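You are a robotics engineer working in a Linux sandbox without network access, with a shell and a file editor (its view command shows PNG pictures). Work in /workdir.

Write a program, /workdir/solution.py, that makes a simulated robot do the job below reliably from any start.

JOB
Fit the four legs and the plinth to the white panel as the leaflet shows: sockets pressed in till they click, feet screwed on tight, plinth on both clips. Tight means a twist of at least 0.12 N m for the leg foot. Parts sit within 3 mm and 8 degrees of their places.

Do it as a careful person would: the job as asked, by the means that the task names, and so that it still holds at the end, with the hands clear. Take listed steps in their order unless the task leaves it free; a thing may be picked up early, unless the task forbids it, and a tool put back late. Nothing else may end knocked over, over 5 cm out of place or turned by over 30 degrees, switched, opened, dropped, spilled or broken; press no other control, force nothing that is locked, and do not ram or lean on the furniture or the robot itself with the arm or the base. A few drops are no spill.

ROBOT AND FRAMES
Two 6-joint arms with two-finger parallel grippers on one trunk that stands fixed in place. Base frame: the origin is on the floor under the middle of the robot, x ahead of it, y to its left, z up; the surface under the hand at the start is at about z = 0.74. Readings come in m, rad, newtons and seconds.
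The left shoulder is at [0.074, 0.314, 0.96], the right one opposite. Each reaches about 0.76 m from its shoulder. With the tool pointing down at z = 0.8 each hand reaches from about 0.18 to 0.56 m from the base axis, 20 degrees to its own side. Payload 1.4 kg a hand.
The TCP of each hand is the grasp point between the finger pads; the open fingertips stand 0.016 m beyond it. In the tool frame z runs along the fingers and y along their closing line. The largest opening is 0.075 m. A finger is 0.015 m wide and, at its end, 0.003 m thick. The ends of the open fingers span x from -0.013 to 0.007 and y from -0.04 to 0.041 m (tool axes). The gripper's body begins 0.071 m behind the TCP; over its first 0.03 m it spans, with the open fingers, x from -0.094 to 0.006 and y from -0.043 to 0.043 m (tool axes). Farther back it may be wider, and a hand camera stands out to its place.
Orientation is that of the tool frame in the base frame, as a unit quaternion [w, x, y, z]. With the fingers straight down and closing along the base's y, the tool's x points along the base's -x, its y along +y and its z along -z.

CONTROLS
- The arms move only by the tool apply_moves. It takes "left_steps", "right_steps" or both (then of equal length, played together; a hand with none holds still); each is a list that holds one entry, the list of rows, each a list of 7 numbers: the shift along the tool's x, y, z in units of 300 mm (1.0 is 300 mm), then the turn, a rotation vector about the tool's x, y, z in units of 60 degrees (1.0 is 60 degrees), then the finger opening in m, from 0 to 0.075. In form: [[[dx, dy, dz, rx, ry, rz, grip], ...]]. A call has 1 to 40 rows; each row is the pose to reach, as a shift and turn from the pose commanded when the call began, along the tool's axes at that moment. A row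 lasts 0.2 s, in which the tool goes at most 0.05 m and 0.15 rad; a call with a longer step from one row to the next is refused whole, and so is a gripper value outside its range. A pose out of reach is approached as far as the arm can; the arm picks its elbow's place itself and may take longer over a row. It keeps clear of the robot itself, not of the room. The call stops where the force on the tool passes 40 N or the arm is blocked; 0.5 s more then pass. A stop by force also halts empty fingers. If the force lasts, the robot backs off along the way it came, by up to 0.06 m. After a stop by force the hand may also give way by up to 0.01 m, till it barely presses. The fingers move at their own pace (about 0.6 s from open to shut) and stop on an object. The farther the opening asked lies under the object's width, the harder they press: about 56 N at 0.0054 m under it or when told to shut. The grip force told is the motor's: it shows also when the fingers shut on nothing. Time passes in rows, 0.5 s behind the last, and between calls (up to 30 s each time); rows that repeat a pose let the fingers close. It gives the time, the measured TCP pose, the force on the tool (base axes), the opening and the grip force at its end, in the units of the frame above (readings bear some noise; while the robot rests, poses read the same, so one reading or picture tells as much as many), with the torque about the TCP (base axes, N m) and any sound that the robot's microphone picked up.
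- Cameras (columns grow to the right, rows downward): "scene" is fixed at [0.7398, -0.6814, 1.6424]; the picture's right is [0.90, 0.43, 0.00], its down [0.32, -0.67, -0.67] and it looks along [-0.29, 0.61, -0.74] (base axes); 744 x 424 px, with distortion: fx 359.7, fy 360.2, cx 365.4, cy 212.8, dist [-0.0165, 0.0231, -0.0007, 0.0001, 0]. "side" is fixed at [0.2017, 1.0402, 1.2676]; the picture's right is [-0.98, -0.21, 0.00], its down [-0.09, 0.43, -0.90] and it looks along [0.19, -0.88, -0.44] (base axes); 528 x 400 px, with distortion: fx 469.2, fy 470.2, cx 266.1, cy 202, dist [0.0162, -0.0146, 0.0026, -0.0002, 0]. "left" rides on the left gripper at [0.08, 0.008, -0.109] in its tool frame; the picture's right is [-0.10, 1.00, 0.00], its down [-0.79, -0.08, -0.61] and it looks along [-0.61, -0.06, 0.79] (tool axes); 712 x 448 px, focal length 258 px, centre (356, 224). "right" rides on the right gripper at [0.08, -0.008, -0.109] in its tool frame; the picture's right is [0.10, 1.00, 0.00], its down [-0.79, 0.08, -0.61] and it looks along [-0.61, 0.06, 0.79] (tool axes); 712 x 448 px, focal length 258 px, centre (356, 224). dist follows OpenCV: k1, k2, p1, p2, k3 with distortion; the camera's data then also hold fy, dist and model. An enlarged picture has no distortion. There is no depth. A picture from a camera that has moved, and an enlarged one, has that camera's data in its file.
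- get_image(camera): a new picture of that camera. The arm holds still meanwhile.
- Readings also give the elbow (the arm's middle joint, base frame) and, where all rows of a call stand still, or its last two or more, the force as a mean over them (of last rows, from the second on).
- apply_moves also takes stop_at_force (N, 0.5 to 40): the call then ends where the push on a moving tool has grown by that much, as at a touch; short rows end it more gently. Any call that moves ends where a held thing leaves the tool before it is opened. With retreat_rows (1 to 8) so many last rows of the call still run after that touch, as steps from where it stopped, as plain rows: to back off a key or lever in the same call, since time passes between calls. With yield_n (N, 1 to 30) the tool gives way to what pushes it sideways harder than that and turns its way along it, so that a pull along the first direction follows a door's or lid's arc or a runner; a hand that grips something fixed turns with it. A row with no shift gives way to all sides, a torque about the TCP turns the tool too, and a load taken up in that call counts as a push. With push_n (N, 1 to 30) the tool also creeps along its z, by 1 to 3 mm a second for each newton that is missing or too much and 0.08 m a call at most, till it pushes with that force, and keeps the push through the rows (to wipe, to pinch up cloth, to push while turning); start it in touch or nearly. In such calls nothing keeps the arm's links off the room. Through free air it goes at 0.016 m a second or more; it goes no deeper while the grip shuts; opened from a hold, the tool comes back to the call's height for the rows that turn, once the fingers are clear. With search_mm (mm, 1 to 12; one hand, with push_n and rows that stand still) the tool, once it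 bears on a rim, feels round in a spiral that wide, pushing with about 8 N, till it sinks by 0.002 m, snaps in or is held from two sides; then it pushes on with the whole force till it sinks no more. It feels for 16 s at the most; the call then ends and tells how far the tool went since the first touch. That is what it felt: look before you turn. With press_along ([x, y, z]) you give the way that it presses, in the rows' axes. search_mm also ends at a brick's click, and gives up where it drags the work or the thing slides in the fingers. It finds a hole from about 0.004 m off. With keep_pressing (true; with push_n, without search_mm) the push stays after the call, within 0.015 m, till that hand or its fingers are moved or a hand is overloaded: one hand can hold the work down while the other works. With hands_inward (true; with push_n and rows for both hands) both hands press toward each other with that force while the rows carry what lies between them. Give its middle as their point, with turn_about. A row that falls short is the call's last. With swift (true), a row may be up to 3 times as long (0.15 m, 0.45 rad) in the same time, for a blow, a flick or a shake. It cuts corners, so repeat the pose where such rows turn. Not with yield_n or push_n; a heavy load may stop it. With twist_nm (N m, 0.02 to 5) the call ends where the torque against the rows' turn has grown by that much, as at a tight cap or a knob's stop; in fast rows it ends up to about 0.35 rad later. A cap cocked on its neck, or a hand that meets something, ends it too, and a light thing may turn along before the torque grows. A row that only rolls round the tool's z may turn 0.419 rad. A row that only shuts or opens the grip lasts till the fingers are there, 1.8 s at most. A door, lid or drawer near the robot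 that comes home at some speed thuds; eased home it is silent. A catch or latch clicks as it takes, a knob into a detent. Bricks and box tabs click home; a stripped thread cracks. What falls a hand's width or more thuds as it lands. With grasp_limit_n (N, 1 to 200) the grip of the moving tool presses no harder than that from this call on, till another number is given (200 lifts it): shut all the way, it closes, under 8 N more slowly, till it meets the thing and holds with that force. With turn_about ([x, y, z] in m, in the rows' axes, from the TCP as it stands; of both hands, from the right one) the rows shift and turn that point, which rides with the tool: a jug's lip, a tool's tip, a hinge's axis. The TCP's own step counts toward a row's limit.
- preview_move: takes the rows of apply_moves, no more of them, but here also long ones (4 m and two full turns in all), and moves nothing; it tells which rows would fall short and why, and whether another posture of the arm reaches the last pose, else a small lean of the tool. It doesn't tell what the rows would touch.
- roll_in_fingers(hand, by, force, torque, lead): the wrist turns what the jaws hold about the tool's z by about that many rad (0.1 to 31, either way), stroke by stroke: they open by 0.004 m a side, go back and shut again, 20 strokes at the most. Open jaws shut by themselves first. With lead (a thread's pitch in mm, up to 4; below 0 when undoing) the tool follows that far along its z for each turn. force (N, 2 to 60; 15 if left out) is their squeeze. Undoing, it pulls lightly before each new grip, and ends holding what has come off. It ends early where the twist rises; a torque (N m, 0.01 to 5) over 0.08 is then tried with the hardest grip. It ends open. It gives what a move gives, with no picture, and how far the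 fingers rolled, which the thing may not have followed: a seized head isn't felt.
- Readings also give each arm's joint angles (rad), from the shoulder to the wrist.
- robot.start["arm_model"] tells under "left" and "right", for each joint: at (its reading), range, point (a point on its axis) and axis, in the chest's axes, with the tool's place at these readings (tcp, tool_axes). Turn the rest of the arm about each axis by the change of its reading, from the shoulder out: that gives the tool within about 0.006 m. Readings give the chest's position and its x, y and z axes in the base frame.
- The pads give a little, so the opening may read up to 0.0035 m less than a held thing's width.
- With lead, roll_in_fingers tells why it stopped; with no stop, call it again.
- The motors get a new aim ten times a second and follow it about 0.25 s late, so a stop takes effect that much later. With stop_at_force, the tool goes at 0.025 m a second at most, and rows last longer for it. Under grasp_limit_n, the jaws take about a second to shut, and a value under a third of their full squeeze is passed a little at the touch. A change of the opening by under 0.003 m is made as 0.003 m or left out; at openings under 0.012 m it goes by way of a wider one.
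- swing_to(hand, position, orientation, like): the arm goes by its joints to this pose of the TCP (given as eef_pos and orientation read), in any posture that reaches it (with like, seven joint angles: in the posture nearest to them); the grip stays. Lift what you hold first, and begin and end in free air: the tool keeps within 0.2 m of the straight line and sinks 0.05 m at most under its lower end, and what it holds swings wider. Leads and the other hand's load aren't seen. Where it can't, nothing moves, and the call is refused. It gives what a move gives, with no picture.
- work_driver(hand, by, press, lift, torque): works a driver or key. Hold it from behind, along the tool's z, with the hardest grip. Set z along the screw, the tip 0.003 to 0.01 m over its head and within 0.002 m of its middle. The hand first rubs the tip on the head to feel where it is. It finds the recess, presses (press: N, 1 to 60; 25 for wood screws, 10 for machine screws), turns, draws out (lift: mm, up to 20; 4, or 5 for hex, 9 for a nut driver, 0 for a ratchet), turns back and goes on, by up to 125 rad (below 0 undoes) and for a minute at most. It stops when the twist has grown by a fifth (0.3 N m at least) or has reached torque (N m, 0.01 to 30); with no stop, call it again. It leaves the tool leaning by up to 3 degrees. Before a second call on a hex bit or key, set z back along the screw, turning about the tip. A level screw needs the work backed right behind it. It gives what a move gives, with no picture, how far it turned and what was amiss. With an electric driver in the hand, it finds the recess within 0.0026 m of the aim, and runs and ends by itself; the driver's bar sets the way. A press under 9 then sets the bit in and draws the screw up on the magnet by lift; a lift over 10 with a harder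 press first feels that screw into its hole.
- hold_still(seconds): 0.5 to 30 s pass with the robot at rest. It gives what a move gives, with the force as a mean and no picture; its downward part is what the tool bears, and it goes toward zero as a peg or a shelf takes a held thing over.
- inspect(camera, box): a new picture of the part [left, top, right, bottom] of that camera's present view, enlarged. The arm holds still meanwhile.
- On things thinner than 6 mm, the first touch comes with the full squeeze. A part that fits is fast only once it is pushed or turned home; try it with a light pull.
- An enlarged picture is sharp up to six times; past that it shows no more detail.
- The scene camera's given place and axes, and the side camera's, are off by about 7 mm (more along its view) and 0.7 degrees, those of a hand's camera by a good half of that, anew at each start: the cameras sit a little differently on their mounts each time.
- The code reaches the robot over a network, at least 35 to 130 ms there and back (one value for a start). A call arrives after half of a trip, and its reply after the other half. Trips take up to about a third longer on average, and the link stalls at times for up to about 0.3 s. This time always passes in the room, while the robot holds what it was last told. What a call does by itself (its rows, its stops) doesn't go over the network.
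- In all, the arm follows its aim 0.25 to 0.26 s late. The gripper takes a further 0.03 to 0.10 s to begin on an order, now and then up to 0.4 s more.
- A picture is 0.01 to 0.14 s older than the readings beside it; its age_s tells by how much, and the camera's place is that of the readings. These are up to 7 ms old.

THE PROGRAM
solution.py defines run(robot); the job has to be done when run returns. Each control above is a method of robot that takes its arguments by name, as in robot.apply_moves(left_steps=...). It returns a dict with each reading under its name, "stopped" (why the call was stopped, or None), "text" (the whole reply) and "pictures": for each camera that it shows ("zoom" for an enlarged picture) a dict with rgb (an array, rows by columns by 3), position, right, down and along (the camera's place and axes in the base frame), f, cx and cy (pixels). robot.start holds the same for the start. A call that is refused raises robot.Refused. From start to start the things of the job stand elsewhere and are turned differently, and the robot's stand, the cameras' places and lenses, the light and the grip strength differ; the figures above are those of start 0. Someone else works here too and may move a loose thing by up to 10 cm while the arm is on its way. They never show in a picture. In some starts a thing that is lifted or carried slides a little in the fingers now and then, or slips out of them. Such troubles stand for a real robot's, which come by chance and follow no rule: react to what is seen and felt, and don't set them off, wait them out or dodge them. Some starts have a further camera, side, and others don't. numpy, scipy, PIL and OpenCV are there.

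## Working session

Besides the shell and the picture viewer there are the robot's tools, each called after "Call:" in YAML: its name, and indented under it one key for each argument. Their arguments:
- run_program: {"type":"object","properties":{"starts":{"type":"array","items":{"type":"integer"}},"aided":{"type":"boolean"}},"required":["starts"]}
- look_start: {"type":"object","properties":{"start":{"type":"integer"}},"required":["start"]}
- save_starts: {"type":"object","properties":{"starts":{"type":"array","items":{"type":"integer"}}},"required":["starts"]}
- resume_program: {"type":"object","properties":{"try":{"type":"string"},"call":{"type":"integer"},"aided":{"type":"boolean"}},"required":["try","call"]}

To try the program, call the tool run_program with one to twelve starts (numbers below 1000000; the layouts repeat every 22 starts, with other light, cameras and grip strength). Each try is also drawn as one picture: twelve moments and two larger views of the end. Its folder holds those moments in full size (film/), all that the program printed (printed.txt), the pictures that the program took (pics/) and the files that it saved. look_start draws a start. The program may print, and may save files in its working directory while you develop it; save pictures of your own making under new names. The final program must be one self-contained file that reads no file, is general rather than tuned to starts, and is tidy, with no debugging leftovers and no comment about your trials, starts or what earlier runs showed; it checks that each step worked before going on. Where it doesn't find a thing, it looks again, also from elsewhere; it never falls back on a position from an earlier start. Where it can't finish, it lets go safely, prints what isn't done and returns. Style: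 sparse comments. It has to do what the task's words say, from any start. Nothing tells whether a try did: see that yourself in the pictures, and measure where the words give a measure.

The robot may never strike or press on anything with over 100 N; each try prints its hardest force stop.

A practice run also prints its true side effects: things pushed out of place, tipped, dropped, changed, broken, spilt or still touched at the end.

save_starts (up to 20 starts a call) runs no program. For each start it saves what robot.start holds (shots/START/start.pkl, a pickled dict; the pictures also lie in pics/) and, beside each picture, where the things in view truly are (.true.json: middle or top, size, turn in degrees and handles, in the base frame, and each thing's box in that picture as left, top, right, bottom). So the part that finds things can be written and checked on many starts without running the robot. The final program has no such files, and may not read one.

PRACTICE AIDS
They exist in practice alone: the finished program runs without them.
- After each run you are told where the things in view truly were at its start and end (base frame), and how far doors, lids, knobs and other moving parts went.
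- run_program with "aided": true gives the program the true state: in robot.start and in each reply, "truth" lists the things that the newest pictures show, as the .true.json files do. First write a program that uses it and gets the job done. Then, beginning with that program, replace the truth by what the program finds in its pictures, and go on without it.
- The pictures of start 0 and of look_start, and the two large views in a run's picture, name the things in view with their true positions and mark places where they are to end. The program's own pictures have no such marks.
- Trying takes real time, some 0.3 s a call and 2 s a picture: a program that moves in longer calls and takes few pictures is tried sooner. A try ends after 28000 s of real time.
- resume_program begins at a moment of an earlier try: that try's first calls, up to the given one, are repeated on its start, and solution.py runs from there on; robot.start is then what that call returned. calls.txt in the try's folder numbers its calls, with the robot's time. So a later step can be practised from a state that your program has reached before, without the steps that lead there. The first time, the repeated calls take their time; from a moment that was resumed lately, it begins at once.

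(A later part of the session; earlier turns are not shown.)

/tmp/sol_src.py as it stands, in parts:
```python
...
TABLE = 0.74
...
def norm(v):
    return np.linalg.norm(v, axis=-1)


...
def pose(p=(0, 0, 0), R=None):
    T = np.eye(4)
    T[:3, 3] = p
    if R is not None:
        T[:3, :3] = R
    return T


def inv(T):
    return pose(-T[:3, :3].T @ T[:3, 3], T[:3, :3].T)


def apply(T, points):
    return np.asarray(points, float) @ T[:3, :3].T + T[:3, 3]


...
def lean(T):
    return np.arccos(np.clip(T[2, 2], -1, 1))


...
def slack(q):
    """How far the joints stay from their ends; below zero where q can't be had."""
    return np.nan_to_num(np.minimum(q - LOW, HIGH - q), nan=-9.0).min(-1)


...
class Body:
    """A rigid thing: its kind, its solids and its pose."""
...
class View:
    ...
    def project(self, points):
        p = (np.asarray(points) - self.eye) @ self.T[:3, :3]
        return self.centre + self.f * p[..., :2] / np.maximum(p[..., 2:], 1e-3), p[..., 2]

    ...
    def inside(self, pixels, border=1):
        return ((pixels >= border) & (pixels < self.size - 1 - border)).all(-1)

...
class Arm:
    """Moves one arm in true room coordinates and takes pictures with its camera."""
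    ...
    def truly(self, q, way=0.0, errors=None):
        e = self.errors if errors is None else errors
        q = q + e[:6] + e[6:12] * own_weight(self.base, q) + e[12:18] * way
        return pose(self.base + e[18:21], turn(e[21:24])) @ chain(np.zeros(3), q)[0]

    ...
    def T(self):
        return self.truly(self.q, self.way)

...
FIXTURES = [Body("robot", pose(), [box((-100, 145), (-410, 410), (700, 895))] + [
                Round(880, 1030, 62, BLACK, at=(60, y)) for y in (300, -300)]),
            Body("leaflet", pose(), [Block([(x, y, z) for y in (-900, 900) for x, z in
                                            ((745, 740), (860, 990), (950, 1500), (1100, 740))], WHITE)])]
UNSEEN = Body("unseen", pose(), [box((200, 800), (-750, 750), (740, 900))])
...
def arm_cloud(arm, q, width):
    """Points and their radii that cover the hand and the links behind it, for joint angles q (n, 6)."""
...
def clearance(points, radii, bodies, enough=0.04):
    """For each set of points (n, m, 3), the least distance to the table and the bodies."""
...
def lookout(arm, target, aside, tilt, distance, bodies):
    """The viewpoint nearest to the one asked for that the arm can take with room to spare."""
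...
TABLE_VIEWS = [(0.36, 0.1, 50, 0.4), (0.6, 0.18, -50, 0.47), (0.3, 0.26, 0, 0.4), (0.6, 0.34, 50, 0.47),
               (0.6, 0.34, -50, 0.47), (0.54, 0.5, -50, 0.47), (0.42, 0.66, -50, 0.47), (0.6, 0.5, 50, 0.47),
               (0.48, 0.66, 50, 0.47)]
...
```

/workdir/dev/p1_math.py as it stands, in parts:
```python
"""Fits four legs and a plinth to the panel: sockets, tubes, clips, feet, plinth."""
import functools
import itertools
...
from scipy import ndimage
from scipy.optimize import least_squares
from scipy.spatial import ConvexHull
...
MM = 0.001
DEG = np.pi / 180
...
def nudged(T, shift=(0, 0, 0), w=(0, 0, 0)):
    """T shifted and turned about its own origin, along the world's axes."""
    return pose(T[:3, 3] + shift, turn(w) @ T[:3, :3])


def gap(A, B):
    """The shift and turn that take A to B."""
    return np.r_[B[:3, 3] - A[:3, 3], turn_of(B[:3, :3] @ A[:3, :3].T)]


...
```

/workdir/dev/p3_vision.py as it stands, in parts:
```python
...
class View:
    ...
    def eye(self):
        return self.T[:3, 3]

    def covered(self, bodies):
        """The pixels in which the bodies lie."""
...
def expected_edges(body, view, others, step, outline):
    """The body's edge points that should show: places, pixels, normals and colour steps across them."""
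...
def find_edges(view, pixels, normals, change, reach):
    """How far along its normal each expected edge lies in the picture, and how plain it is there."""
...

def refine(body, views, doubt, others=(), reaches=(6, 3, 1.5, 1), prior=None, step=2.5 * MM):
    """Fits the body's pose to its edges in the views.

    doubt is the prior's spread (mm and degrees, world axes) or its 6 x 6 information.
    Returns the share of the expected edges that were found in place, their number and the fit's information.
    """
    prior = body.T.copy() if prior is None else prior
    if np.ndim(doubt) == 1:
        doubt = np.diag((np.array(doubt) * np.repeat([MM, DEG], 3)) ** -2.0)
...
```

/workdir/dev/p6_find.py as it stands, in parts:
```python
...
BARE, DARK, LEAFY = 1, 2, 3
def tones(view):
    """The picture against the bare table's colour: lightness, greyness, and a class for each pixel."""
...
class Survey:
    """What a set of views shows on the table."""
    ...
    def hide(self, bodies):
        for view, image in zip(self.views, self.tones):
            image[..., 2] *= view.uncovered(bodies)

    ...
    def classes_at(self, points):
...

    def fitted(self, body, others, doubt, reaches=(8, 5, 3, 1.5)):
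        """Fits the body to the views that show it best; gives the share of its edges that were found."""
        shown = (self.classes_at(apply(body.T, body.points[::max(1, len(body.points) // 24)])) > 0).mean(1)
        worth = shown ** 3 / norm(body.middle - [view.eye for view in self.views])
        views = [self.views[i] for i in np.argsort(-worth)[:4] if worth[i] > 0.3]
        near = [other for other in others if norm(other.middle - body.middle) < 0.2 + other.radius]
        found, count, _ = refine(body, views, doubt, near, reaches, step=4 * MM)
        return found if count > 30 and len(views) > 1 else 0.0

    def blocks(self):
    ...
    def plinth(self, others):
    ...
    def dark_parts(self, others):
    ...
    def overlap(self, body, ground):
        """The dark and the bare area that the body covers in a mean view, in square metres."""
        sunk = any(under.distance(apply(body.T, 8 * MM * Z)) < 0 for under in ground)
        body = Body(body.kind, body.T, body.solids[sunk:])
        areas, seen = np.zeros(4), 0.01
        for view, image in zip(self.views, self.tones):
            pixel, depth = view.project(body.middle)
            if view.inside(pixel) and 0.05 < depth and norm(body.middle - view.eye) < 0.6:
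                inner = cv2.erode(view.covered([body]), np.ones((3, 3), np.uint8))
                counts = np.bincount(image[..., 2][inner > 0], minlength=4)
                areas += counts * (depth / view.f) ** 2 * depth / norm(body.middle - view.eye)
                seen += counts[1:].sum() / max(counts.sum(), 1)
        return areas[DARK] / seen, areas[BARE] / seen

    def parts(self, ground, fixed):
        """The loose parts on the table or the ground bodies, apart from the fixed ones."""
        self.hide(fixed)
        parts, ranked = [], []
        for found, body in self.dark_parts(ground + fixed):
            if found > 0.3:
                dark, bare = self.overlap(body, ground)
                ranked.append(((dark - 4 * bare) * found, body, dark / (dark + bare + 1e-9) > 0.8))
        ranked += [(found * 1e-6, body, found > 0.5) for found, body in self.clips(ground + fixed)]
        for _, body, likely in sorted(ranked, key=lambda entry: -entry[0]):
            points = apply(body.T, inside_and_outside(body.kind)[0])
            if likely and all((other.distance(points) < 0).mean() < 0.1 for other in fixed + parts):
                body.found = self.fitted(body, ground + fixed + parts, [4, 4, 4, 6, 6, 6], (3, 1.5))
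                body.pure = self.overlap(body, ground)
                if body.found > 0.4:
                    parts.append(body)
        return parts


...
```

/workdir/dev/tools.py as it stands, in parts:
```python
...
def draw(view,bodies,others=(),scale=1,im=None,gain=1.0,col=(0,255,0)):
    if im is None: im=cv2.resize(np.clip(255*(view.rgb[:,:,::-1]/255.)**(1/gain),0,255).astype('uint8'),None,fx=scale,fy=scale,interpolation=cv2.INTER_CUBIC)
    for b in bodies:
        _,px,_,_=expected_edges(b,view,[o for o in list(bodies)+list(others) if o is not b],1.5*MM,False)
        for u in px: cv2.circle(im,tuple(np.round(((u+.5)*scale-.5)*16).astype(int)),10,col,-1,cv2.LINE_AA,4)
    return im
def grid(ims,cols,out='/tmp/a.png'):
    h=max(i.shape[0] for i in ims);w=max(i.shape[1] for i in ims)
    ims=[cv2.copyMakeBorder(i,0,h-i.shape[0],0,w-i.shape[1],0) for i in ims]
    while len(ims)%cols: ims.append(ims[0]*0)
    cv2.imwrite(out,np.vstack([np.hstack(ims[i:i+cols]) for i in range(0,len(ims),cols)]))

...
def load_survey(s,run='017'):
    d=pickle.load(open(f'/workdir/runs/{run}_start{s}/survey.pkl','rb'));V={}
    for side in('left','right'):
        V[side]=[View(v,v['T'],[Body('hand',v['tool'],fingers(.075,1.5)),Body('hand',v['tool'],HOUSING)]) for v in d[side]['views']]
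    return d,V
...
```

Call:
run_program:
  starts: [0,3,8,10,13,19]

```text
start 0: the program ran to its end; ended at 112 s after 80 calls; force stops 0; side effects: none; picture: runs/018_start0/film.png
truly, at the start (base frame, m): leg tube middle [0.327, 0.551, 0.803], turned -177.0 degrees; leg tube middle [0.63, 0.395, 0.803], turned -165.0 degrees; leg tube middle [0.38, 0.546, 0.803], turned -6.0 degrees; leg tube middle [0.588, 0.25, 0.803], turned 83.0 degrees; plinth clip middle [0.437, 0.48, 0.748], turned 169.0 degrees; plinth clip middle [0.649, 0.501, 0.748], turned -98.0 degrees; plinth board middle [0.483, -0.346, 0.82], turned 176.0 degrees; leg socket middle [0.32, 0.438, 0.76], turned 172.0 degrees; leg socket middle [0.294, 0.271, 0.761], turned 79.0 degrees; leg socket middle [0.495, 0.362, 0.761], turned -69.0 degrees; leg socket middle [0.516, 0.272, 0.76], turned -19.0 degrees; leg foot middle [0.316, -0.186, 0.762], turned -17.0 degrees; leg foot middle [0.62, -0.17, 0.762], turned 180.0 degrees; leg foot middle [0.462, -0.459, 0.762], turned 180.0 degrees; leg foot middle [0.486, -0.242, 0.768], turned -88.0 degrees; foot block middle [0.441, -0.199, 0.752], turned -88.0 degrees
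truly, at the end (base frame, m): leg tube middle [0.327, 0.551, 0.803], turned -177.0 degrees; leg tube middle [0.63, 0.395, 0.803], turned -165.0 degrees; leg tube middle [0.38, 0.546, 0.803], turned -6.0 degrees; leg tube middle [0.588, 0.25, 0.803], turned 83.0 degrees; plinth clip middle [0.437, 0.48, 0.748], turned 169.0 degrees; plinth clip middle [0.649, 0.501, 0.748], turned -98.0 degrees; plinth board middle [0.483, -0.346, 0.82], turned 176.0 degrees; leg socket middle [0.32, 0.438, 0.76], turned 172.0 degrees; leg socket middle [0.294, 0.271, 0.761], turned 79.0 degrees; leg socket middle [0.495, 0.362, 0.761], turned -69.0 degrees; leg socket middle [0.516, 0.272, 0.76], turned -19.0 degrees; leg foot middle [0.316, -0.186, 0.762], turned -17.0 degrees; leg foot middle [0.62, -0.17, 0.762], turned 180.0 degrees; leg foot middle [0.462, -0.459, 0.762], turned 180.0 degrees; leg foot middle [0.486, -0.242, 0.768], turned -88.0 degrees; socket block middle [0.394, 0.311, 0.749], turned -90.0 degrees
left 9 18 res mm [0.1 0.1 0.1] deg [0.03 0.05 0.04] cpu 1.7 panel [0.453 0.05  0.758] -0.0
right 9 18 res mm [0.2 0.3 0.2] deg [0.05 0.07 0.05] cpu 1.9 panel [0.453 0.05  0.758] -0.0

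start 3: the program ran to its end; ended at 119 s after 79 calls; force stops 0; side effects: none; picture: runs/018_start3/film.png
truly, at the start (base frame, m): leg tube middle [0.367, 0.498, 0.803], turned 76.0 degrees; leg tube middle [0.538, 0.553, 0.803], turned -91.0 degrees; leg tube middle [0.558, 0.332, 0.803], turned 159.0 degrees; leg tube middle [0.435, 0.505, 0.803], turned -42.0 degrees; plinth clip middle [0.622, 0.422, 0.748], turned 1.0 degrees; plinth clip middle [0.537, 0.405, 0.748], turned -128.0 degrees; plinth board middle [0.495, -0.309, 0.82], turned 175.0 degrees; leg socket middle [0.293, 0.571, 0.76], turned 16.0 degrees; leg socket middle [0.299, 0.324, 0.761], turned 38.0 degrees; leg socket middle [0.444, 0.414, 0.767], turned -90.0 degrees; leg socket middle [0.3, 0.408, 0.761], turned 172.0 degrees; leg foot middle [0.338, -0.126, 0.762], turned -115.0 degrees; leg foot middle [0.547, -0.414, 0.762], turned -106.0 degrees; leg foot middle [0.337, -0.213, 0.762], turned -71.0 degrees; leg foot middle [0.636, -0.115, 0.762], turned -154.0 degrees; end unit floor middle [0.46, 0.1, 0.749], turned -90.0 degrees
truly, at the end (base frame, m): leg tube middle [0.367, 0.498, 0.803], turned 76.0 degrees; leg tube middle [0.538, 0.553, 0.803], turned -91.0 degrees; leg tube middle [0.558, 0.332, 0.803], turned 159.0 degrees; leg tube middle [0.435, 0.505, 0.803], turned -42.0 degrees; plinth clip middle [0.622, 0.422, 0.748], turned 1.0 degrees; plinth clip middle [0.537, 0.405, 0.748], turned -128.0 degrees; plinth board middle [0.495, -0.309, 0.82], turned 175.0 degrees; leg socket middle [0.293, 0.571, 0.76], turned 16.0 degrees; leg socket middle [0.299, 0.324, 0.761], turned 38.0 degrees; leg socket middle [0.444, 0.414, 0.767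], turned -90.0 degrees; leg socket middle [0.3, 0.408, 0.761], turned 172.0 degrees; leg foot middle [0.338, -0.126, 0.762], turned -115.0 degrees; leg foot middle [0.547, -0.414, 0.762], turned -106.0 degrees; leg foot middle [0.337, -0.213, 0.762], turned -71.0 degrees; leg foot middle [0.636, -0.115, 0.762], turned -154.0 degrees; socket block middle [0.4, 0.37, 0.749], turned -90.0 degrees
left 9 17 res mm [0.1 0.2 0.1] deg [0.03 0.05 0.04] cpu 1.8 panel [0.462 0.101 0.758] -0.0
right 9 18 res mm [0.2 0.2 0.2] deg [0.07 0.07 0.03] cpu 1.9 panel [0.462 0.101 0.758] -0.0

start 8: the program ran to its end; ended at 90 s after 67 calls; force stops 0; side effects: none; picture: runs/018_start8/film.png
truly, at the start (base frame, m): leg tube middle [0.435, 0.36, 0.803], turned -158.0 degrees; leg tube middle [0.411, 0.453, 0.803], turned -90.0 degrees; leg tube middle [0.629, 0.066, 0.803], turned 5.0 degrees; leg tube middle [0.628, 0.243, 0.803], turned 64.0 degrees; plinth clip middle [0.629, 0.412, 0.748], turned -169.0 degrees; plinth clip middle [0.545, 0.188, 0.748], turned 114.0 degrees; plinth board middle [0.502, -0.448, 0.82], turned -179.0 degrees; leg socket middle [0.335, 0.315, 0.761], turned -131.0 degrees; leg socket middle [0.301, 0.207, 0.761], turned 61.0 degrees; leg socket middle [0.531, 0.469, 0.76], turned -64.0 degrees; leg socket middle [0.556, 0.273, 0.76], turned 4.0 degrees; leg foot middle [0.421, -0.275, 0.768], turned -89.0 degrees; leg foot middle [0.333, -0.263, 0.762], turned 135.0 degrees; leg foot middle [0.57, -0.312, 0.758], turned 88.0 degrees; leg foot middle [0.666, -0.222, 0.762], turned -4.0 degrees; end unit floor middle [0.46, -0.05, 0.749], turned -90.0 degrees
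truly, at the end (base frame, m): leg tube middle [0.435, 0.36, 0.803], turned -158.0 degrees; leg tube middle [0.411, 0.453, 0.803], turned -90.0 degrees; leg tube middle [0.629, 0.066, 0.803], turned 5.0 degrees; leg tube middle [0.628, 0.243, 0.803], turned 64.0 degrees; plinth clip middle [0.629, 0.412, 0.748], turned -169.0 degrees; plinth clip middle [0.545, 0.188, 0.748], turned 114.0 degrees; plinth board middle [0.502, -0.448, 0.82], turned -179.0 degrees; leg socket middle [0.335, 0.315, 0.761], turned -131.0 degrees; leg socket middle [0.301, 0.207, 0.761], turned 61.0 degrees; leg socket middle [0.531, 0.469, 0.76], turned -64.0 degrees; leg socket middle [0.556, 0.273, 0.76], turned 4.0 degrees; leg foot middle [0.421, -0.275, 0.768], turned -89.0 degrees; leg foot middle [0.333, -0.263, 0.762], turned 135.0 degrees; leg foot middle [0.57, -0.312, 0.758], turned 88.0 degrees; leg foot middle [0.666, -0.222, 0.762], turned -4.0 degrees; plinth rest middle [0.502, -0.452, 0.757], turned -89.0 degrees
left 9 18 res mm [0.2 0.2 0.3] deg [0.05 0.08 0.03] cpu 1.9 panel [ 0.451 -0.049  0.758] 0.1
right 9 12 res mm [0.1 0.2 0.1] deg [0.07 0.07 0.03] cpu 1.6 panel [ 0.451 -0.049  0.758] 0.1

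start 10: the program ran to its end; ended at 79 s after 62 calls; force stops 0; side effects: none; picture: runs/018_start10/film.png
truly, at the start (base frame, m): leg tube middle [0.326, 0.492, 0.803], turned 89.0 degrees; leg tube middle [0.427, 0.391, 0.803], turned -5.0 degrees; leg tube middle [0.496, 0.467, 0.803], turned 165.0 degrees; leg tube middle [0.644, 0.233, 0.803], turned 125.0 degrees; plinth clip middle [0.582, 0.435, 0.748], turned 50.0 degrees; plinth clip middle [0.535, 0.213, 0.748], turned 102.0 degrees; plinth board middle [0.486, -0.448, 0.82], turned -177.0 degrees; leg socket middle [0.599, 0.349, 0.76], turned -68.0 degrees; leg socket middle [0.405, 0.522, 0.76], turned 175.0 degrees; leg socket middle [0.302, 0.36, 0.76], turned 30.0 degrees; leg socket middle [0.436, 0.233, 0.767], turned -80.0 degrees; leg foot middle [0.629, -0.213, 0.762], turned 78.0 degrees; leg foot middle [0.329, -0.207, 0.762], turned -37.0 degrees; leg foot middle [0.701, -0.315, 0.762], turned 12.0 degrees; leg foot middle [0.666, -0.109, 0.762], turned 150.0 degrees; socket block middle [0.386, 0.269, 0.749], turned -80.0 degrees
truly, at the end (base frame, m): leg tube middle [0.326, 0.492, 0.803], turned 89.0 degrees; leg tube middle [0.427, 0.391, 0.803], turned -5.0 degrees; leg tube middle [0.496, 0.467, 0.803], turned 165.0 degrees; leg tube middle [0.644, 0.233, 0.803], turned 125.0 degrees; plinth clip middle [0.582, 0.435, 0.748], turned 50.0 degrees; plinth clip middle [0.535, 0.213, 0.748], turned 102.0 degrees; plinth board middle [0.486, -0.448, 0.82], turned -177.0 degrees; leg socket middle [0.599, 0.349, 0.76], turned -68.0 degrees; leg socket middle [0.405, 0.522, 0.76], turned 175.0 degrees; leg socket middle [0.302, 0.36, 0.76], turned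 30.0 degrees; leg socket middle [0.436, 0.233, 0.767], turned -80.0 degrees; leg foot middle [0.629, -0.213, 0.762], turned 78.0 degrees; leg foot middle [0.329, -0.207, 0.762], turned -37.0 degrees; leg foot middle [0.701, -0.315, 0.762], turned 12.0 degrees; leg foot middle [0.666, -0.109, 0.762], turned 150.0 degrees; plinth rest middle [0.486, -0.452, 0.757], turned -87.0 degrees
left 9 14 res mm [0.3 0.3 0.2] deg [0.04 0.06 0.05] cpu 1.7 panel [ 0.464 -0.001  0.758] -0.6
right 9 14 res mm [0.2 0.3 0.2] deg [0.1  0.07 0.04] cpu 1.6 panel [ 0.464 -0.001  0.758] -0.6

start 13: the program ran to its end; ended at 99 s after 72 calls; force stops 0; side effects: none; picture: runs/018_start13/film.png
truly, at the start (base frame, m): leg tube middle [0.286, 0.438, 0.803], turned -1.0 degrees; leg tube middle [0.563, 0.267, 0.803], turned -160.0 degrees; leg tube middle [0.681, 0.435, 0.803], turned -176.0 degrees; leg tube middle [0.562, 0.456, 0.803], turned -83.0 degrees; plinth clip middle [0.502, 0.344, 0.748], turned 112.0 degrees; plinth clip middle [0.483, 0.255, 0.748], turned 179.0 degrees; plinth board middle [0.439, -0.395, 0.82], turned -162.0 degrees; leg socket middle [0.258, 0.359, 0.761], turned -81.0 degrees; leg socket middle [0.306, 0.276, 0.767], turned -90.0 degrees; leg socket middle [0.432, 0.605, 0.76], turned -60.0 degrees; leg socket middle [0.412, 0.489, 0.76], turned 106.0 degrees; leg foot middle [0.31, -0.148, 0.762], turned 179.0 degrees; leg foot middle [0.295, -0.253, 0.762], turned 28.0 degrees; leg foot middle [0.471, -0.199, 0.768], turned -91.0 degrees; leg foot middle [0.557, -0.155, 0.762], turned -90.0 degrees; socket block middle [0.35, 0.32, 0.749], turned -90.0 degrees
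truly, at the end (base frame, m): leg tube middle [0.286, 0.438, 0.803], turned -1.0 degrees; leg tube middle [0.563, 0.267, 0.803], turned -160.0 degrees; leg tube middle [0.681, 0.435, 0.803], turned -176.0 degrees; leg tube middle [0.562, 0.456, 0.803], turned -83.0 degrees; plinth clip middle [0.502, 0.344, 0.748], turned 112.0 degrees; plinth clip middle [0.483, 0.255, 0.748], turned 179.0 degrees; plinth board middle [0.439, -0.395, 0.82], turned -162.0 degrees; leg socket middle [0.258, 0.359, 0.761], turned -81.0 degrees; leg socket middle [0.306, 0.276, 0.767], turned -90.0 degrees; leg socket middle [0.432, 0.605, 0.76], turned -60.0 degrees; leg socket middle [0.412, 0.489, 0.76], turned 106.0 degrees; leg foot middle [0.31, -0.148, 0.762], turned 179.0 degrees; leg foot middle [0.295, -0.253, 0.762], turned 28.0 degrees; leg foot middle [0.471, -0.199, 0.768], turned -91.0 degrees; leg foot middle [0.557, -0.155, 0.762], turned -90.0 degrees; socket block middle [0.35, 0.32, 0.749], turned -90.0 degrees
left 9 18 res mm [0.2 0.3 0.3] deg [0.05 0.09 0.06] cpu 1.8 panel [0.39  0.049 0.758] -0.3
right 9 14 res mm [0.3 0.3 0.3] deg [0.09 0.09 0.04] cpu 1.8 panel [0.39  0.049 0.758] -0.3

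start 19: the program ran to its end; ended at 92 s after 71 calls; force stops 0; side effects: none; picture: runs/018_start19/film.png
truly, at the start (base frame, m): leg tube middle [0.474, 0.419, 0.803], turned 120.0 degrees; leg tube middle [0.407, 0.299, 0.803], turned -144.0 degrees; leg tube middle [0.554, 0.359, 0.803], turned -108.0 degrees; leg tube middle [0.531, 0.222, 0.803], turned 96.0 degrees; plinth clip middle [0.624, 0.13, 0.748], turned 164.0 degrees; plinth clip middle [0.538, 0.118, 0.748], turned -176.0 degrees; plinth board middle [0.482, -0.495, 0.82], turned 175.0 degrees; leg socket middle [0.295, 0.195, 0.76], turned -140.0 degrees; leg socket middle [0.353, 0.402, 0.76], turned 30.0 degrees; leg socket middle [0.678, 0.285, 0.76], turned 72.0 degrees; leg socket middle [0.444, 0.126, 0.767], turned -90.0 degrees; leg foot middle [0.621, -0.384, 0.762], turned -92.0 degrees; leg foot middle [0.364, -0.641, 0.762], turned 139.0 degrees; leg foot middle [0.504, -0.31, 0.768], turned -88.0 degrees; leg foot middle [0.33, -0.41, 0.762], turned -83.0 degrees; plinth rest middle [0.482, -0.499, 0.757], turned -95.0 degrees
truly, at the end (base frame, m): leg tube middle [0.474, 0.419, 0.803], turned 120.0 degrees; leg tube middle [0.407, 0.299, 0.803], turned -144.0 degrees; leg tube middle [0.554, 0.359, 0.803], turned -108.0 degrees; leg tube middle [0.531, 0.222, 0.803], turned 96.0 degrees; plinth clip middle [0.624, 0.13, 0.748], turned 164.0 degrees; plinth clip middle [0.538, 0.118, 0.748], turned -176.0 degrees; plinth board middle [0.482, -0.495, 0.82], turned 175.0 degrees; leg socket middle [0.295, 0.195, 0.76], turned -140.0 degrees; leg socket middle [0.353, 0.402, 0.76], turned 30.0 degrees; leg socket middle [0.678, 0.285, 0.76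], turned 72.0 degrees; leg socket middle [0.444, 0.126, 0.767], turned -90.0 degrees; leg foot middle [0.621, -0.384, 0.762], turned -92.0 degrees; leg foot middle [0.364, -0.641, 0.762], turned 139.0 degrees; leg foot middle [0.504, -0.31, 0.768], turned -88.0 degrees; leg foot middle [0.33, -0.41, 0.762], turned -83.0 degrees; plinth rest middle [0.482, -0.499, 0.757], turned -95.0 degrees
left 9 18 res mm [0.4 0.4 0.4] deg [0.07 0.1  0.06] cpu 1.9 panel [ 0.459 -0.09   0.758] 0.6
right 9 14 res mm [0.2 0.2 0.2] deg [0.05 0.06 0.04] cpu 1.7 panel [ 0.459 -0.09   0.758] 0.6
```

```bash
cd /workdir/dev; python3 x11.py 018 0 3 8 10 13 19 | cut -c1-400; cat > x14.py <<'E'
from tools import *
class Rb: pass
r=Rb();r.start=pickle.load(open('../shots/2/start.pkl','rb'));a=Arm(r,'right')
for x,y,asd,dist in TABLE_VIEWS:
    t=np.array([x,-y,TABLE]);q=lookout(a,t,-asd,10,dist,FIXTURES+[UNSEEN]);print((x,y,asd,dist),q,slack(q).round(2),clearance(*arm_cloud(a,q[None],.075),FIXTURES+[UNSEEN]),a.truly(q)[:3,3],np.degrees(np.arccos(-a.truly(q)[2,2])).round())
E
python3 x14.py
```

```text
start 0 t 0.5 0.4 5.1 2 plinth (array([ 0.482, -0.346,  0.821]), -94) [([0.483, -0.346, 0.82], 176.0)]
   t0.81/0.96[-1,0,1] t0.72/0.98[-1,2,2] t0.75/0.96[0,1,1] t0.78/0.97[-1,1,3] s0.76/0.95[0,0,0] s0.78/0.94[-1,2,2] s0.75/0.94[0,0,2] f0.69/0.93[0,0,-1] f0.61/0.95[-1,-1,0] f0.53/0.93[-1,0,-1] c0.91/0.04[0,0,2] c0.93/0.21[-2,1,1]
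   MISSED [('leg socket', [0.495, 0.362, 0.761], 27), ('leg foot', [0.486, -0.242, 0.768], 0)]
start 3 t 0.4 0.4 5.0 2 plinth (array([ 0.494, -0.31 ,  0.821]), -95) [([0.495, -0.309, 0.82], 175.0)]
   t0.73/0.96[-2,1,1] t0.73/0.96[-1,-1,2] t0.71/0.96[-1,0,2] t0.72/0.94[-1,0,0] s0.65/0.95[-2,0,1] s0.76/0.93[-3,-1,2] f0.63/0.95[1,0,-1] s0.59/0.95[-2,-1,2] f0.81/0.92[-2,3,-1] f0.63/0.93[0,-1,-1] f0.56/0.92[-1,1,-1] s0.62/0.89[-1,4,-1] c0.95/0.15[-1,1,1] c0.87/0.28[-2,2,1]
   MISSED []
start 8 t 0.4 0.4 5.1 2 plinth (array([ 0.501, -0.445,  0.82 ]), -90) [([0.502, -0.448, 0.82], -179.0)]
   t0.64/0.94[0,2,1] t0.63/0.93[0,1,1] t0.54/0.91[0,0,1] t0.57/0.90[-1,1,-1] s0.68/0.93[-1,1,2] s0.63/0.93[0,-1,0] f0.64/0.93[0,1,0] s0.53/0.92[0,0,0] f0.73/0.89[0,1,-1] f0.73/0.90[-1,1,-1] f0.83/0.82[-1,1,-1] c0.79/0.00[-1,-1,0] c0.78/0.00[0,1,0]
   MISSED [('leg socket', [0.301, 0.207, 0.761], 27)]
start 10 t 0.3 0.4 4.4 2 plinth (array([ 0.485, -0.451,  0.821]), -89) [([0.486, -0.448, 0.82], -177.0)]
   t0.58/0.95[-2,-1,4] t0.47/0.94[-4,-1,4] t0.49/0.95[-2,0,3] t0.54/0.93[-2,0,2] f0.67/0.91[0,1,0] s0.50/0.94[-3,-2,2] s0.56/0.90[-2,0,1] s0.54/0.96[-2,1,3] f0.58/0.91[-1,0,-1] f0.61/0.89[0,0,-2] f0.57/0.88[-5,2,2] s0.59/0.84[-1,0,2] c0.81/0.00[-3,-1,3] c0.56/0.00[-3,5,0]
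   MISSED []
start 13 t 0.3 0.4 4.8 2 plinth (array([ 0.438, -0.398,  0.822]), -73) [([0.439, -0.395, 0.82], -162.0)]
   t0.60/0.95[2,1,3] t0.64/0.93[4,1,4] t0.66/0.91[2,2,1] f0.69/0.94[-1,1,0] t0.42/0.91[3,4,3] s0.64/0.92[0,1,-1] f0.61/0.91[0,0,-3] f0.59/0.90[1,0,-1] s0.64/0.89[0,1,-1] s0.43/0.90[3,2,2] f0.64/0.87[-2,2,1] c0.59/0.00[2,1,0]
   MISSED [('plinth clip', [0.483, 0.255, 0.748], 0), ('leg socket', [0.432, 0.605, 0.76], 0)]
start 19 t 0.3 0.4 4.6 2 plinth (array([ 0.484, -0.496,  0.832]), -95) [([0.482, -0.495, 0.82], 175.0)]
   t0.68/0.93[-1,1,1] t0.57/0.94[-1,-2,2] t0.56/0.93[-2,1,1] t0.54/0.93[-1,0,1] s0.66/0.95[-2,1,1] s0.58/0.93[-3,1,2] f0.82/0.91[1,-1,0] s0.61/0.91[1,0,0] s0.57/0.92[-2,0,3] f0.65/0.88[-1,1,0]!tilt4/0 f0.66/0.86[0,0,2] c0.96/0.03[-2,-1,1] c0.62/0.00[-1,0,1]
   MISSED [('leg foot', [0.364, -0.641, 0.762], 0)]
(0.36, 0.1, 50, 0.4) [ 0.8203  0.1021  0.0403 -0.2622 -0.2334 -1.091 ] 0.11 [0.04] [ 0.2697 -0.0758  1.0017] 15.0
(0.6, 0.18, -50, 0.47) [-0.487   0.6322 -0.4111 -0.2135  0.7854  1.5814] 0.06 [0.0388] [ 0.4778 -0.4234  0.9551] 45.0
(0.3, 0.26, 0, 0.4) [ 0.154  -0.3612  0.4171 -0.2304  0.0019  0.011 ] 0.08 [0.04] [ 0.231  -0.2736  1.0089] 10.0
(0.6, 0.34, 50, 0.47) [ 0.6503  0.5626 -0.3006 -0.236  -0.7851 -1.6077] 0.09 [0.0388] [ 0.4377 -0.1213  0.9551] 45.0
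(0.6, 0.34, -50, 0.47) [-0.7977  0.5972 -0.355  -0.2166  0.7851  1.607 ] 0.07 [0.0388] [ 0.4128 -0.5378  0.9551] 45.0
(0.54, 0.5, -50, 0.47) [-1.1538  0.5384 -0.2627 -0.215   0.7835  1.6568] 0.06 [0.0388] [ 0.3    -0.6287  0.9551] 45.0
(0.42, 0.66, -50, 0.47) [-1.5634  0.511  -0.2204 -0.2109  0.7822  1.6835] 0.06 [0.04] [ 0.1491 -0.6876  0.9551] 45.0
(0.6, 0.5, 50, 0.47) [ 0.3174  0.6677 -0.4691 -0.2246 -0.7851 -1.5341] 0.07 [0.0388] [ 0.5047 -0.2449  0.9551] 45.0
(0.48, 0.66, 50, 0.47) [-0.0029  0.5962 -0.3534 -0.2351 -0.7854 -1.5816] 0.09 [0.0388] [ 0.479  -0.3877  0.9551] 45.0
```

```bash
cd /workdir/dev; cat > x15.py <<'E'
from tools import *
import sys
s=int(sys.argv[2]);p=np.array(list(map(float,sys.argv[3:6])))
d,V=load_survey(s,sys.argv[1]);S=Survey(V['left']+V['right']);panel=Body('panel',d['panel'])
P=np.array([.41 if d['panel'][0,3]<.43 else .46,round(d['panel'][1,3]/.05)*.05,.758]);W=pose(P)@inv(d['panel']);p=apply(inv(W),p)
bl=S.blocks();pl=S.plinth([panel]);S.hide([pl]);g=[panel]+bl
F=[(f,b) for f,b in S.dark_parts(g+[pl]) if norm(b.middle-p)<.04]
for f,b in F:
    dk,br=S.overlap(b,g);print(b.kind,'f%.2f'%f,'lean %d'%np.degrees(lean(b.T)),((b.middle-p)*1e3).round(),'dark %.0f bare %.0f'%(dk*1e6,br*1e6))
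ims=[]
for v,t in zip(S.views,S.tones):
    px,dp=v.project(p)
    if v.inside(px,30) and dp>.03 and t[int(px[1]),int(px[0]),2]>0:
        u,w=px.astype(int);im=draw(v,[b for f,b in F[:0]],scale=3,gain=1.4)[3*(w-30):3*(w+30),3*(u-30):3*(u+30)]
        c=cv2.resize(t[w-30:w+30,u-30:u+30,2]*80,None,fx=3,fy=3,interpolation=0)
        ims.append(np.vstack([im,cv2.cvtColor(c,cv2.COLOR_GRAY2BGR)]))
grid(ims[:16],8,sys.argv[6] if len(sys.argv)>6 else '/tmp/a.png')
E
python3 x15.py 018 0 0.495 0.362 0.761 /tmp/b1.png; echo; python3 x15.py 018 0 0.486 -0.242 0.768 /tmp/b2.png; echo;  python3 x15.py 018 8 0.301 0.207 0.761 /tmp/b3.png; python3 -c "
import cv2,numpy as np
I=[cv2.imread('/tmp/b%d.png'%i)[:360] for i in (1,2,3)];cv2.imwrite('/tmp/a.png',np.vstack(I))"
```

```text
socket f0.21 lean 96 [ 5. -1.  7.] dark 1432 bare 453
socket f0.22 lean 15 [ 3. -0. -0.] dark 1639 bare 460
socket f0.30 lean 29 [ 3. -1. -0.] dark 1682 bare 442
tube f0.25 lean 87 [  7. -35.  -4.] dark 2205 bare 1099
foot f0.22 lean 58 [-3. -5. -1.] dark 1320 bare 294
foot f0.27 lean 91 [ 1. -8.  3.] dark 1395 bare 366
foot f0.21 lean 3 [ 1. -4. -0.] dark 1362 bare 388

socket f0.22 lean 28 [ 2. -4.  6.] dark 1142 bare 469
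socket f0.22 lean 11 [ 1. -4. 13.] dark 1241 bare 878
socket f0.25 lean 99 [-0. -5. 16.] dark 1135 bare 520
foot f0.29 lean 81 [  1. -10.  15.] dark 1201 bare 660
foot f0.20 lean 63 [ 1. -9.  8.] dark 846 bare 438
foot f0.54 lean 2 [ 0. -0. -1.] dark 1120 bare 325

socket f0.27 lean 104 [-4. -1.  0.] dark 1707 bare 131
socket f0.31 lean 27 [-2.  1. -2.] dark 1803 bare 200
socket f0.22 lean 15 [-4. -1.  1.] dark 1752 bare 285
tube f0.13 lean 93 [  1. -35.  -6.] dark 1349 bare 1752
foot f0.28 lean 66 [ 2. -3. -3.] dark 1551 bare 139
foot f0.30 lean 95 [ 3. -3.  0.] dark 1595 bare 159
foot f0.24 lean 173 [ 4. -0. 19.] dark 1457 bare 307
```

View /tmp/a.png

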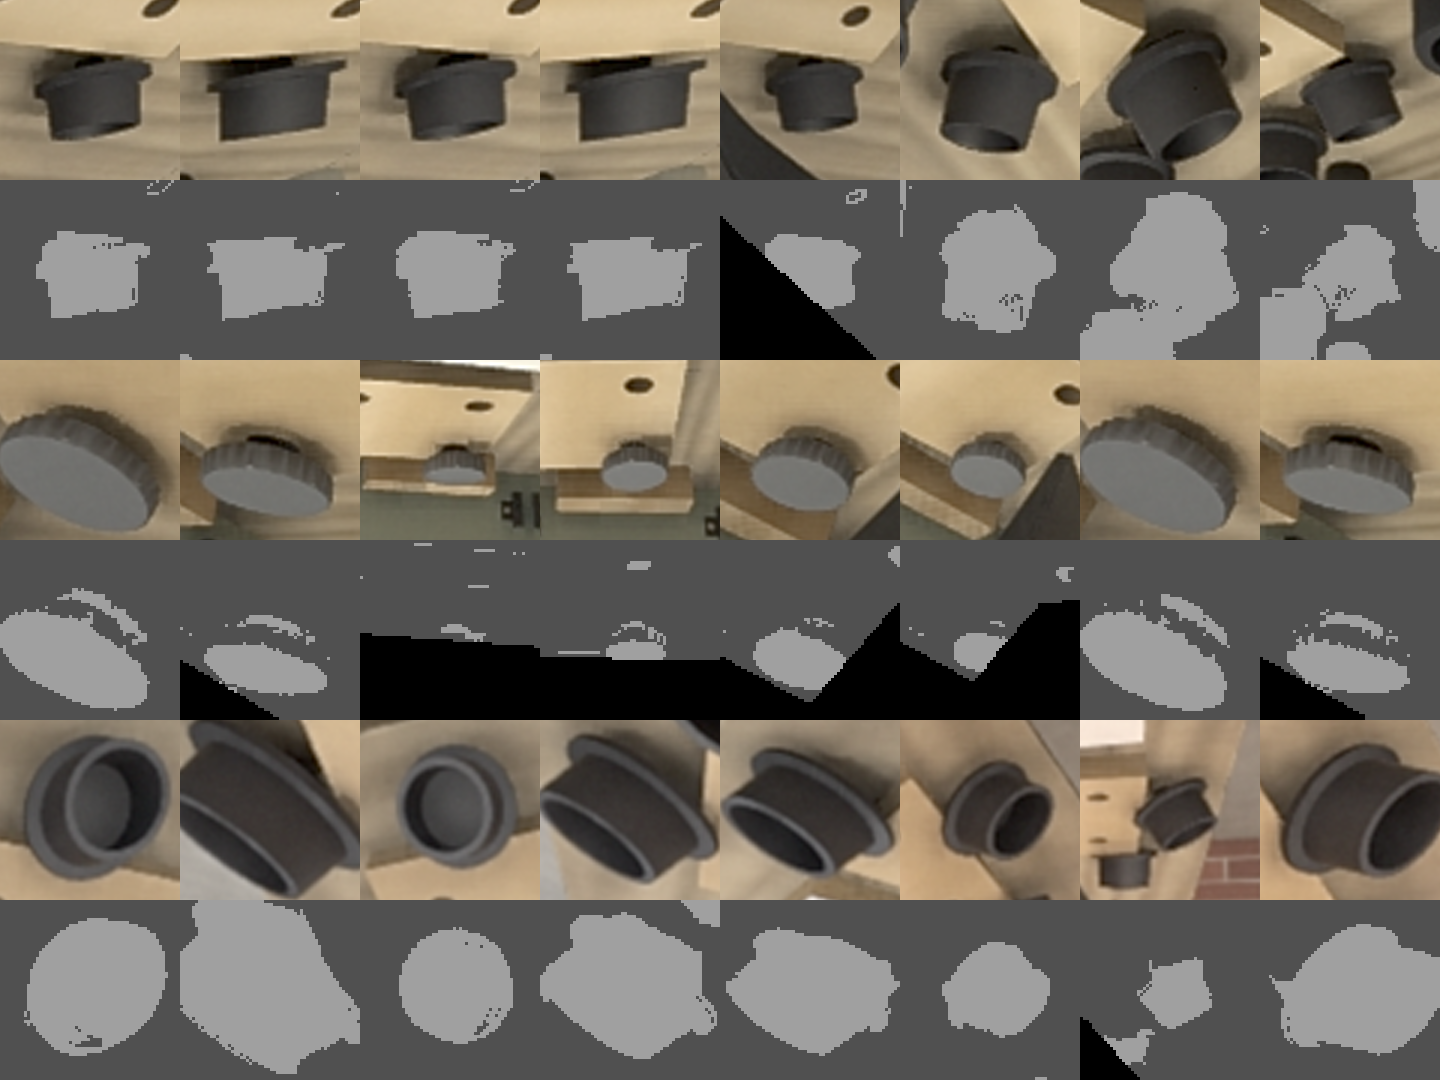

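```bash
cd /workdir/dev; python3 - <<'E'
s=open('p3_vision.py').read()
i=s.index('def refine(')
s=s[:i]+'''def refine(body, views, doubt, others=(), reaches=(6, 3, 1.5, 1), play=0.01, step=2.5 * MM):
    """Fits the body's pose to its edges in the views, each of which may be off by about play (mm).

    doubt is the spread of the pose that the body has now (mm and degrees, world axes) or its 6 x 6 information.
    Returns the share of the expected edges that were found in place, their number and the fit's information.
    """
    prior, views, n = body.T.copy(), [copy.copy(view) for view in views], 2 * len(views)
    if np.ndim(doubt) == 1:
        doubt = np.diag((np.array(doubt) * np.repeat([MM, DEG], 3)) ** -2.0)
    doubt = block_diag(doubt, np.eye(n) / (play * MM) ** 2)
    found, count, information, slid = 0.0, 0, np.zeros((6, 6)), np.zeros(n)
    sizes = [view.f / norm(body.middle - view.eye) for view in views]
    for reach in reaches:
        rows = []
        for k, view in enumerate(views):
            points, pixels, normals, change = expected_edges(body, view, others, step, reach > 4)
            if len(points):
                p = (points - view.eye) @ view.T[:3, :3]
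                scale = view.f / p[:, 2]
                miss, merit = find_edges(view, pixels, normals, change, max(2.0, reach * MM * np.median(scale)))
                across = np.c_[normals, -(normals * p[:, :2]).sum(1) / p[:, 2]] * scale[:, None] @ view.T[:3, :3].T
                J = np.c_[across, np.cross(points - body.T[:3, 3], across), normals * sizes[k] @ np.eye(2, n, 2 * k)]
                rows.append((J, miss, merit > 0.1, scale, norm(change) > 0.8))
        if not rows:
            return 0.0, 0, information[:6, :6]
        J, miss, plain, scale, strong = (np.concatenate(v) for v in zip(*rows))
        noise = 0.3 + 0.12 * MM * scale
        d, pull = np.zeros(6 + n), doubt @ np.r_[gap(body.T, prior), -slid]
        for soft in (1.0, 0.7, 0.45, 0.3, 0.2, 0.2):
            width = np.maximum(noise * 1.5, soft * reach * MM * scale)
            weight = plain / (1 + ((miss - J @ d) / width) ** 2) ** 2 / (noise + width / 3) ** 2 / 4
            information = J.T @ (J * weight[:, None])
            d = np.linalg.solve(information + doubt, J.T @ (weight * miss) + pull)
        body.T, slid = nudged(body.T, d[:3], d[3:6]), slid + d[6:]
        for view, size, shift in zip(views, sizes, d[6:].reshape(-1, 2)):
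            view.centre = view.centre + size * shift
        agree = plain & (abs(miss - J @ d) < 2.2 * noise)
        count, weight = int(agree.sum()), np.where(strong, 1, 0.15)
        found = agree @ weight / weight.sum()
    return found, count, information[:6, :6]

'''
open('p3_vision.py','w').write(s)
s=open('p1_math.py').read()
s=s.replace("import functools","import copy\nimport functools").replace("from scipy.optimize","from scipy.linalg import block_diag\nfrom scipy.optimize")
open('p1_math.py','w').write(s)
s=open('p6_find.py').read()
s=s.replace('''    def fitted(self, body, others, doubt, reaches=(8, 5, 3, 1.5)):
        """Fits the body to the views that show it best; gives the share of its edges that were found."""
        shown = (self.classes_at(apply(body.T, body.points[::max(1, len(body.points) // 24)])) > 0).mean(1)
        worth = shown ** 3 / norm(body.middle - [view.eye for view in self.views])
        views = [self.views[i] for i in np.argsort(-worth)[:4] if worth[i] > 0.3]
''','''    def best_for(self, body):
        """The numbers of the views that show the body best."""
        shown = (self.classes_at(apply(body.T, body.points[::max(1, len(body.points) // 24)])) > 0).mean(1)
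        worth = shown ** 3 / norm(body.middle - [view.eye for view in self.views])
        return [i for i in np.argsort(-worth)[:4] if worth[i] > 0.3]

    def fitted(self, body, others, doubt, reaches=(8, 5, 3, 1.5)):
        """Fits the body to the views that show it best; gives the share of its edges that were found."""
        views = [self.views[i] for i in self.best_for(body)]
''')
s=s.replace("reaches, step=4 * MM)","reaches, 1.0, 4 * MM)")
i=s.index('        areas, seen = np.zeros(4), 0.01');j=s.index('    def parts(')
s=s[:i]+'''        areas, seen = np.zeros(4), 0.01
        for i in self.best_for(body):
            view = self.views[i]
            inner = cv2.erode(view.covered([body]), np.ones((3, 3), np.uint8))
            counts, depth = np.bincount(self.tones[i][..., 2][inner > 0], minlength=4), view.project(body.middle)[1]
            areas += counts * (depth / view.f) ** 2 * depth / norm(body.middle - view.eye)
            seen += counts[1:].sum() / max(counts.sum(), 1)
        return areas[DARK] / seen, areas[BARE] / seen

'''+s[j:]
open('p6_find.py','w').write(s)
E
python3 x11.py 018 0 3 8 10 13 19 | cut -c1-400 | grep -v ^start;  python3 x11.py 017 0 3 8 10 13 14 17 19 | cut -c1-400 | grep -v ^start
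```

```text
   t0.80/0.97[0,0,1] t0.73/0.98[-1,2,2] t0.79/0.96[0,1,1] t0.78/0.97[-1,1,3] s0.84/0.95[-1,1,2] s0.81/0.95[0,0,0] s0.76/0.96[0,0,1] f0.81/0.96[0,0,-1] f0.76/0.96[-2,0,0] f0.63/0.94[-1,0,-1] c0.94/0.04[0,1,2] c0.94/0.46[-1,1,1]
   MISSED [('leg socket', [0.495, 0.362, 0.761], 27), ('leg foot', [0.486, -0.242, 0.768], 0)]
   t0.81/0.96[0,1,0] t0.78/0.97[-2,0,2] t0.76/0.97[-1,0,2] t0.75/0.96[-1,0,2] s0.74/0.96[-2,0,1] s0.81/0.96[-2,-1,2] s0.79/0.95[-1,0,2] f0.73/0.97[0,0,0] f0.72/0.95[0,0,-1] s0.67/0.94[-1,5,-1] f0.57/0.93[-1,1,-1] f0.84/0.88[-1,4,-1] c0.99/0.42[-1,1,1] c0.92/0.37[-2,1,1]
   MISSED []
   t0.69/0.95[0,2,0] t0.65/0.93[0,1,1] t0.58/0.92[0,1,-1] t0.62/0.92[1,0,0] f0.75/0.95[0,1,0] s0.70/0.94[-1,1,2] s0.69/0.93[0,-1,0] s0.68/0.92[0,0,0] f0.82/0.93[-1,0,-1] f0.71/0.92[0,1,-2] f0.86/0.87[-2,1,-1] c0.93/0.00[-1,-1,0] c0.78/0.00[0,1,0]
   MISSED [('leg socket', [0.301, 0.207, 0.761], 27)]
   t0.69/0.94[0,1,0] t0.58/0.94[-2,-1,4] t0.50/0.95[-4,0,3] t0.57/0.94[-1,1,1] s0.75/0.93[1,1,0] f0.72/0.94[0,0,0] f0.66/0.94[-1,-1,0] s0.59/0.93[-3,-1,2] s0.70/0.90[-1,0,1] f0.69/0.92[-1,0,-1] s0.71/0.95[-3,0,4] f0.63/0.88[-4,1,2] c0.86/0.00[-2,0,2] c0.69/0.00[-4,-2,3]
   MISSED []
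   t0.68/0.95[2,1,3] t0.70/0.94[4,1,3] t0.71/0.92[2,1,2] t0.54/0.92[1,1,1] f0.74/0.97[0,1,0] s0.73/0.93[0,1,-1] s0.68/0.92[1,1,-1] f0.74/0.93[-2,0,-1] f0.65/0.93[1,0,-1] s0.53/0.91[3,2,2] f0.73/0.87[-2,2,0] c0.92/0.00[2,0,1] c0.81/0.00[3,1,0]
   MISSED [('leg socket', [0.432, 0.605, 0.76], 0)]
   t0.67/0.94[-1,1,1] t0.65/0.94[0,0,1] t0.57/0.95[-1,-2,2] t0.58/0.94[-1,-2,1] s0.75/0.93[-1,1,1] s0.67/0.95[-2,1,1] f0.85/0.94[1,0,1] s0.64/0.93[-2,0,3] s0.64/0.90[1,0,-1] f0.76/0.90[0,0,0] f0.72/0.91[0,0,-1] c0.94/0.01[-1,-1,1] c0.85/0.00[-2,0,1]
   MISSED [('leg foot', [0.364, -0.641, 0.762], 0)]
   t0.82/0.95[0,3,0] t0.81/0.95[1,-1,0] t0.83/0.95[2,1,-1] t0.83/0.92[0,2,1] s0.84/0.95[0,0,0] s0.77/0.94[0,0,1] f0.78/0.96[0,1,0] s0.79/0.93[0,1,0] s0.71/0.94[1,0,0] f0.74/0.95[2,0,-3] f0.59/0.95[9,-12,-1]!tilt50/0 f0.80/0.86[1,-1,-2] c0.94/0.00[0,0,1] c0.92/0.00[0,0,0]
   MISSED []
   t0.86/0.95[2,0,-1] t0.80/0.95[1,2,0] t0.76/0.96[1,1,0] s0.80/0.95[-1,1,-1] t0.77/0.90[0,2,0] s0.79/0.91[0,1,-1] f0.78/0.94[-1,1,0] f0.73/0.94[2,0,-5] f0.68/0.94[-1,1,0] s0.74/0.95[-1,-1,1] f0.66/0.91[11,7,1]!tilt60/0 c0.96/0.00[-1,1,0] c0.93/0.03[1,1,-2]
   MISSED [('leg socket', [0.293, 0.571, 0.76], 0)]
   t0.74/0.94[2,0,-1] t0.78/0.93[4,-2,-3] f0.79/0.96[1,0,0] s0.79/0.94[-1,1,0] s0.75/0.94[1,-1,-1] f0.82/0.94[0,0,-1] s0.68/0.92[1,2,-2] s0.71/0.91[-1,1,-1] f0.76/0.90[-1,0,-1] t0.81/0.85[1,2,-1] t0.84/0.84[2,2,-3] f0.76/0.83[-1,0,-1] c0.92/0.00[1,0,-2] c0.90/0.00[0,-1,-1]
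   MISSED []
   t0.79/0.97[1,1,-1] t0.84/0.94[1,3,-2] s0.77/0.96[0,1,-2] s0.67/0.94[-1,3,-1] f0.68/0.96[1,1,-2] f0.70/0.95[0,1,0] t0.86/0.88[0,2,-1] s0.70/0.91[1,0,-1] f0.72/0.93[2,-1,-4] f0.72/0.89[0,-1,-4] s0.52/0.85[0,4,-3] c0.94/0.00[1,0,-2] c0.97/0.12[-2,3,-1]
   MISSED [('leg tube', [0.326, 0.492, 0.803], 0)]
   t0.79/0.92[3,1,-2] t0.72/0.92[3,0,3] t0.61/0.92[1,0,1] f0.75/0.96[2,-1,-5] f0.67/0.97[0,0,-1] s0.74/0.94[0,1,0] s0.66/0.92[2,3,-2] t0.69/0.89[2,2,0] s0.71/0.91[1,1,-1] f0.70/0.93[0,1,0] s0.62/0.92[2,2,1] f0.78/0.89[-1,0,-1] c0.94/0.00[1,1,4] c0.93/0.00[1,0,-1]
   MISSED []
   t0.81/0.94[2,0,1] t0.66/0.95[1,0,1] t0.85/0.92[2,1,1] t0.79/0.93[1,1,0] s0.77/0.97[0,0,0] s0.77/0.94[2,2,-1] f0.83/0.95[0,0,-2] f0.77/0.96[-1,1,0] s0.73/0.94[1,0,-1] f0.81/0.94[0,1,-1] s0.70/0.92[0,0,0] f0.72/0.94[0,1,-1] c0.93/0.00[2,0,-1] c0.93/0.00[1,1,0]
   MISSED []
   t0.85/0.98[0,2,1] t0.80/0.97[2,3,3] t0.78/0.97[2,1,4] t0.84/0.96[1,2,3] s0.87/0.98[1,1,-1] s0.91/0.97[0,2,0] s0.81/0.96[1,1,3] s0.85/0.95[2,1,0] f0.72/0.98[0,0,0] f0.84/0.95[-1,1,0] f0.79/0.98[0,1,-1] f0.79/0.94[-1,0,0] c0.94/0.00[1,1,4] c0.94/0.00[0,0,2]
   MISSED []
   t0.77/0.93[0,-1,0] t0.68/0.92[-1,-1,2] t0.83/0.90[1,0,-1] s0.77/0.94[-1,0,0] f0.82/0.96[1,-2,-1] f0.74/0.94[1,-1,-1] s0.71/0.92[0,0,-1] s0.72/0.92[-1,-1,0] t0.77/0.88[0,0,1] f0.77/0.91[0,-1,-2] s0.56/0.92[-3,0,1] c0.94/0.01[-1,0,-1] c0.92/0.00[0,0,-1]
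   MISSED [('leg foot', [0.364, -0.641, 0.762], 0)]
```

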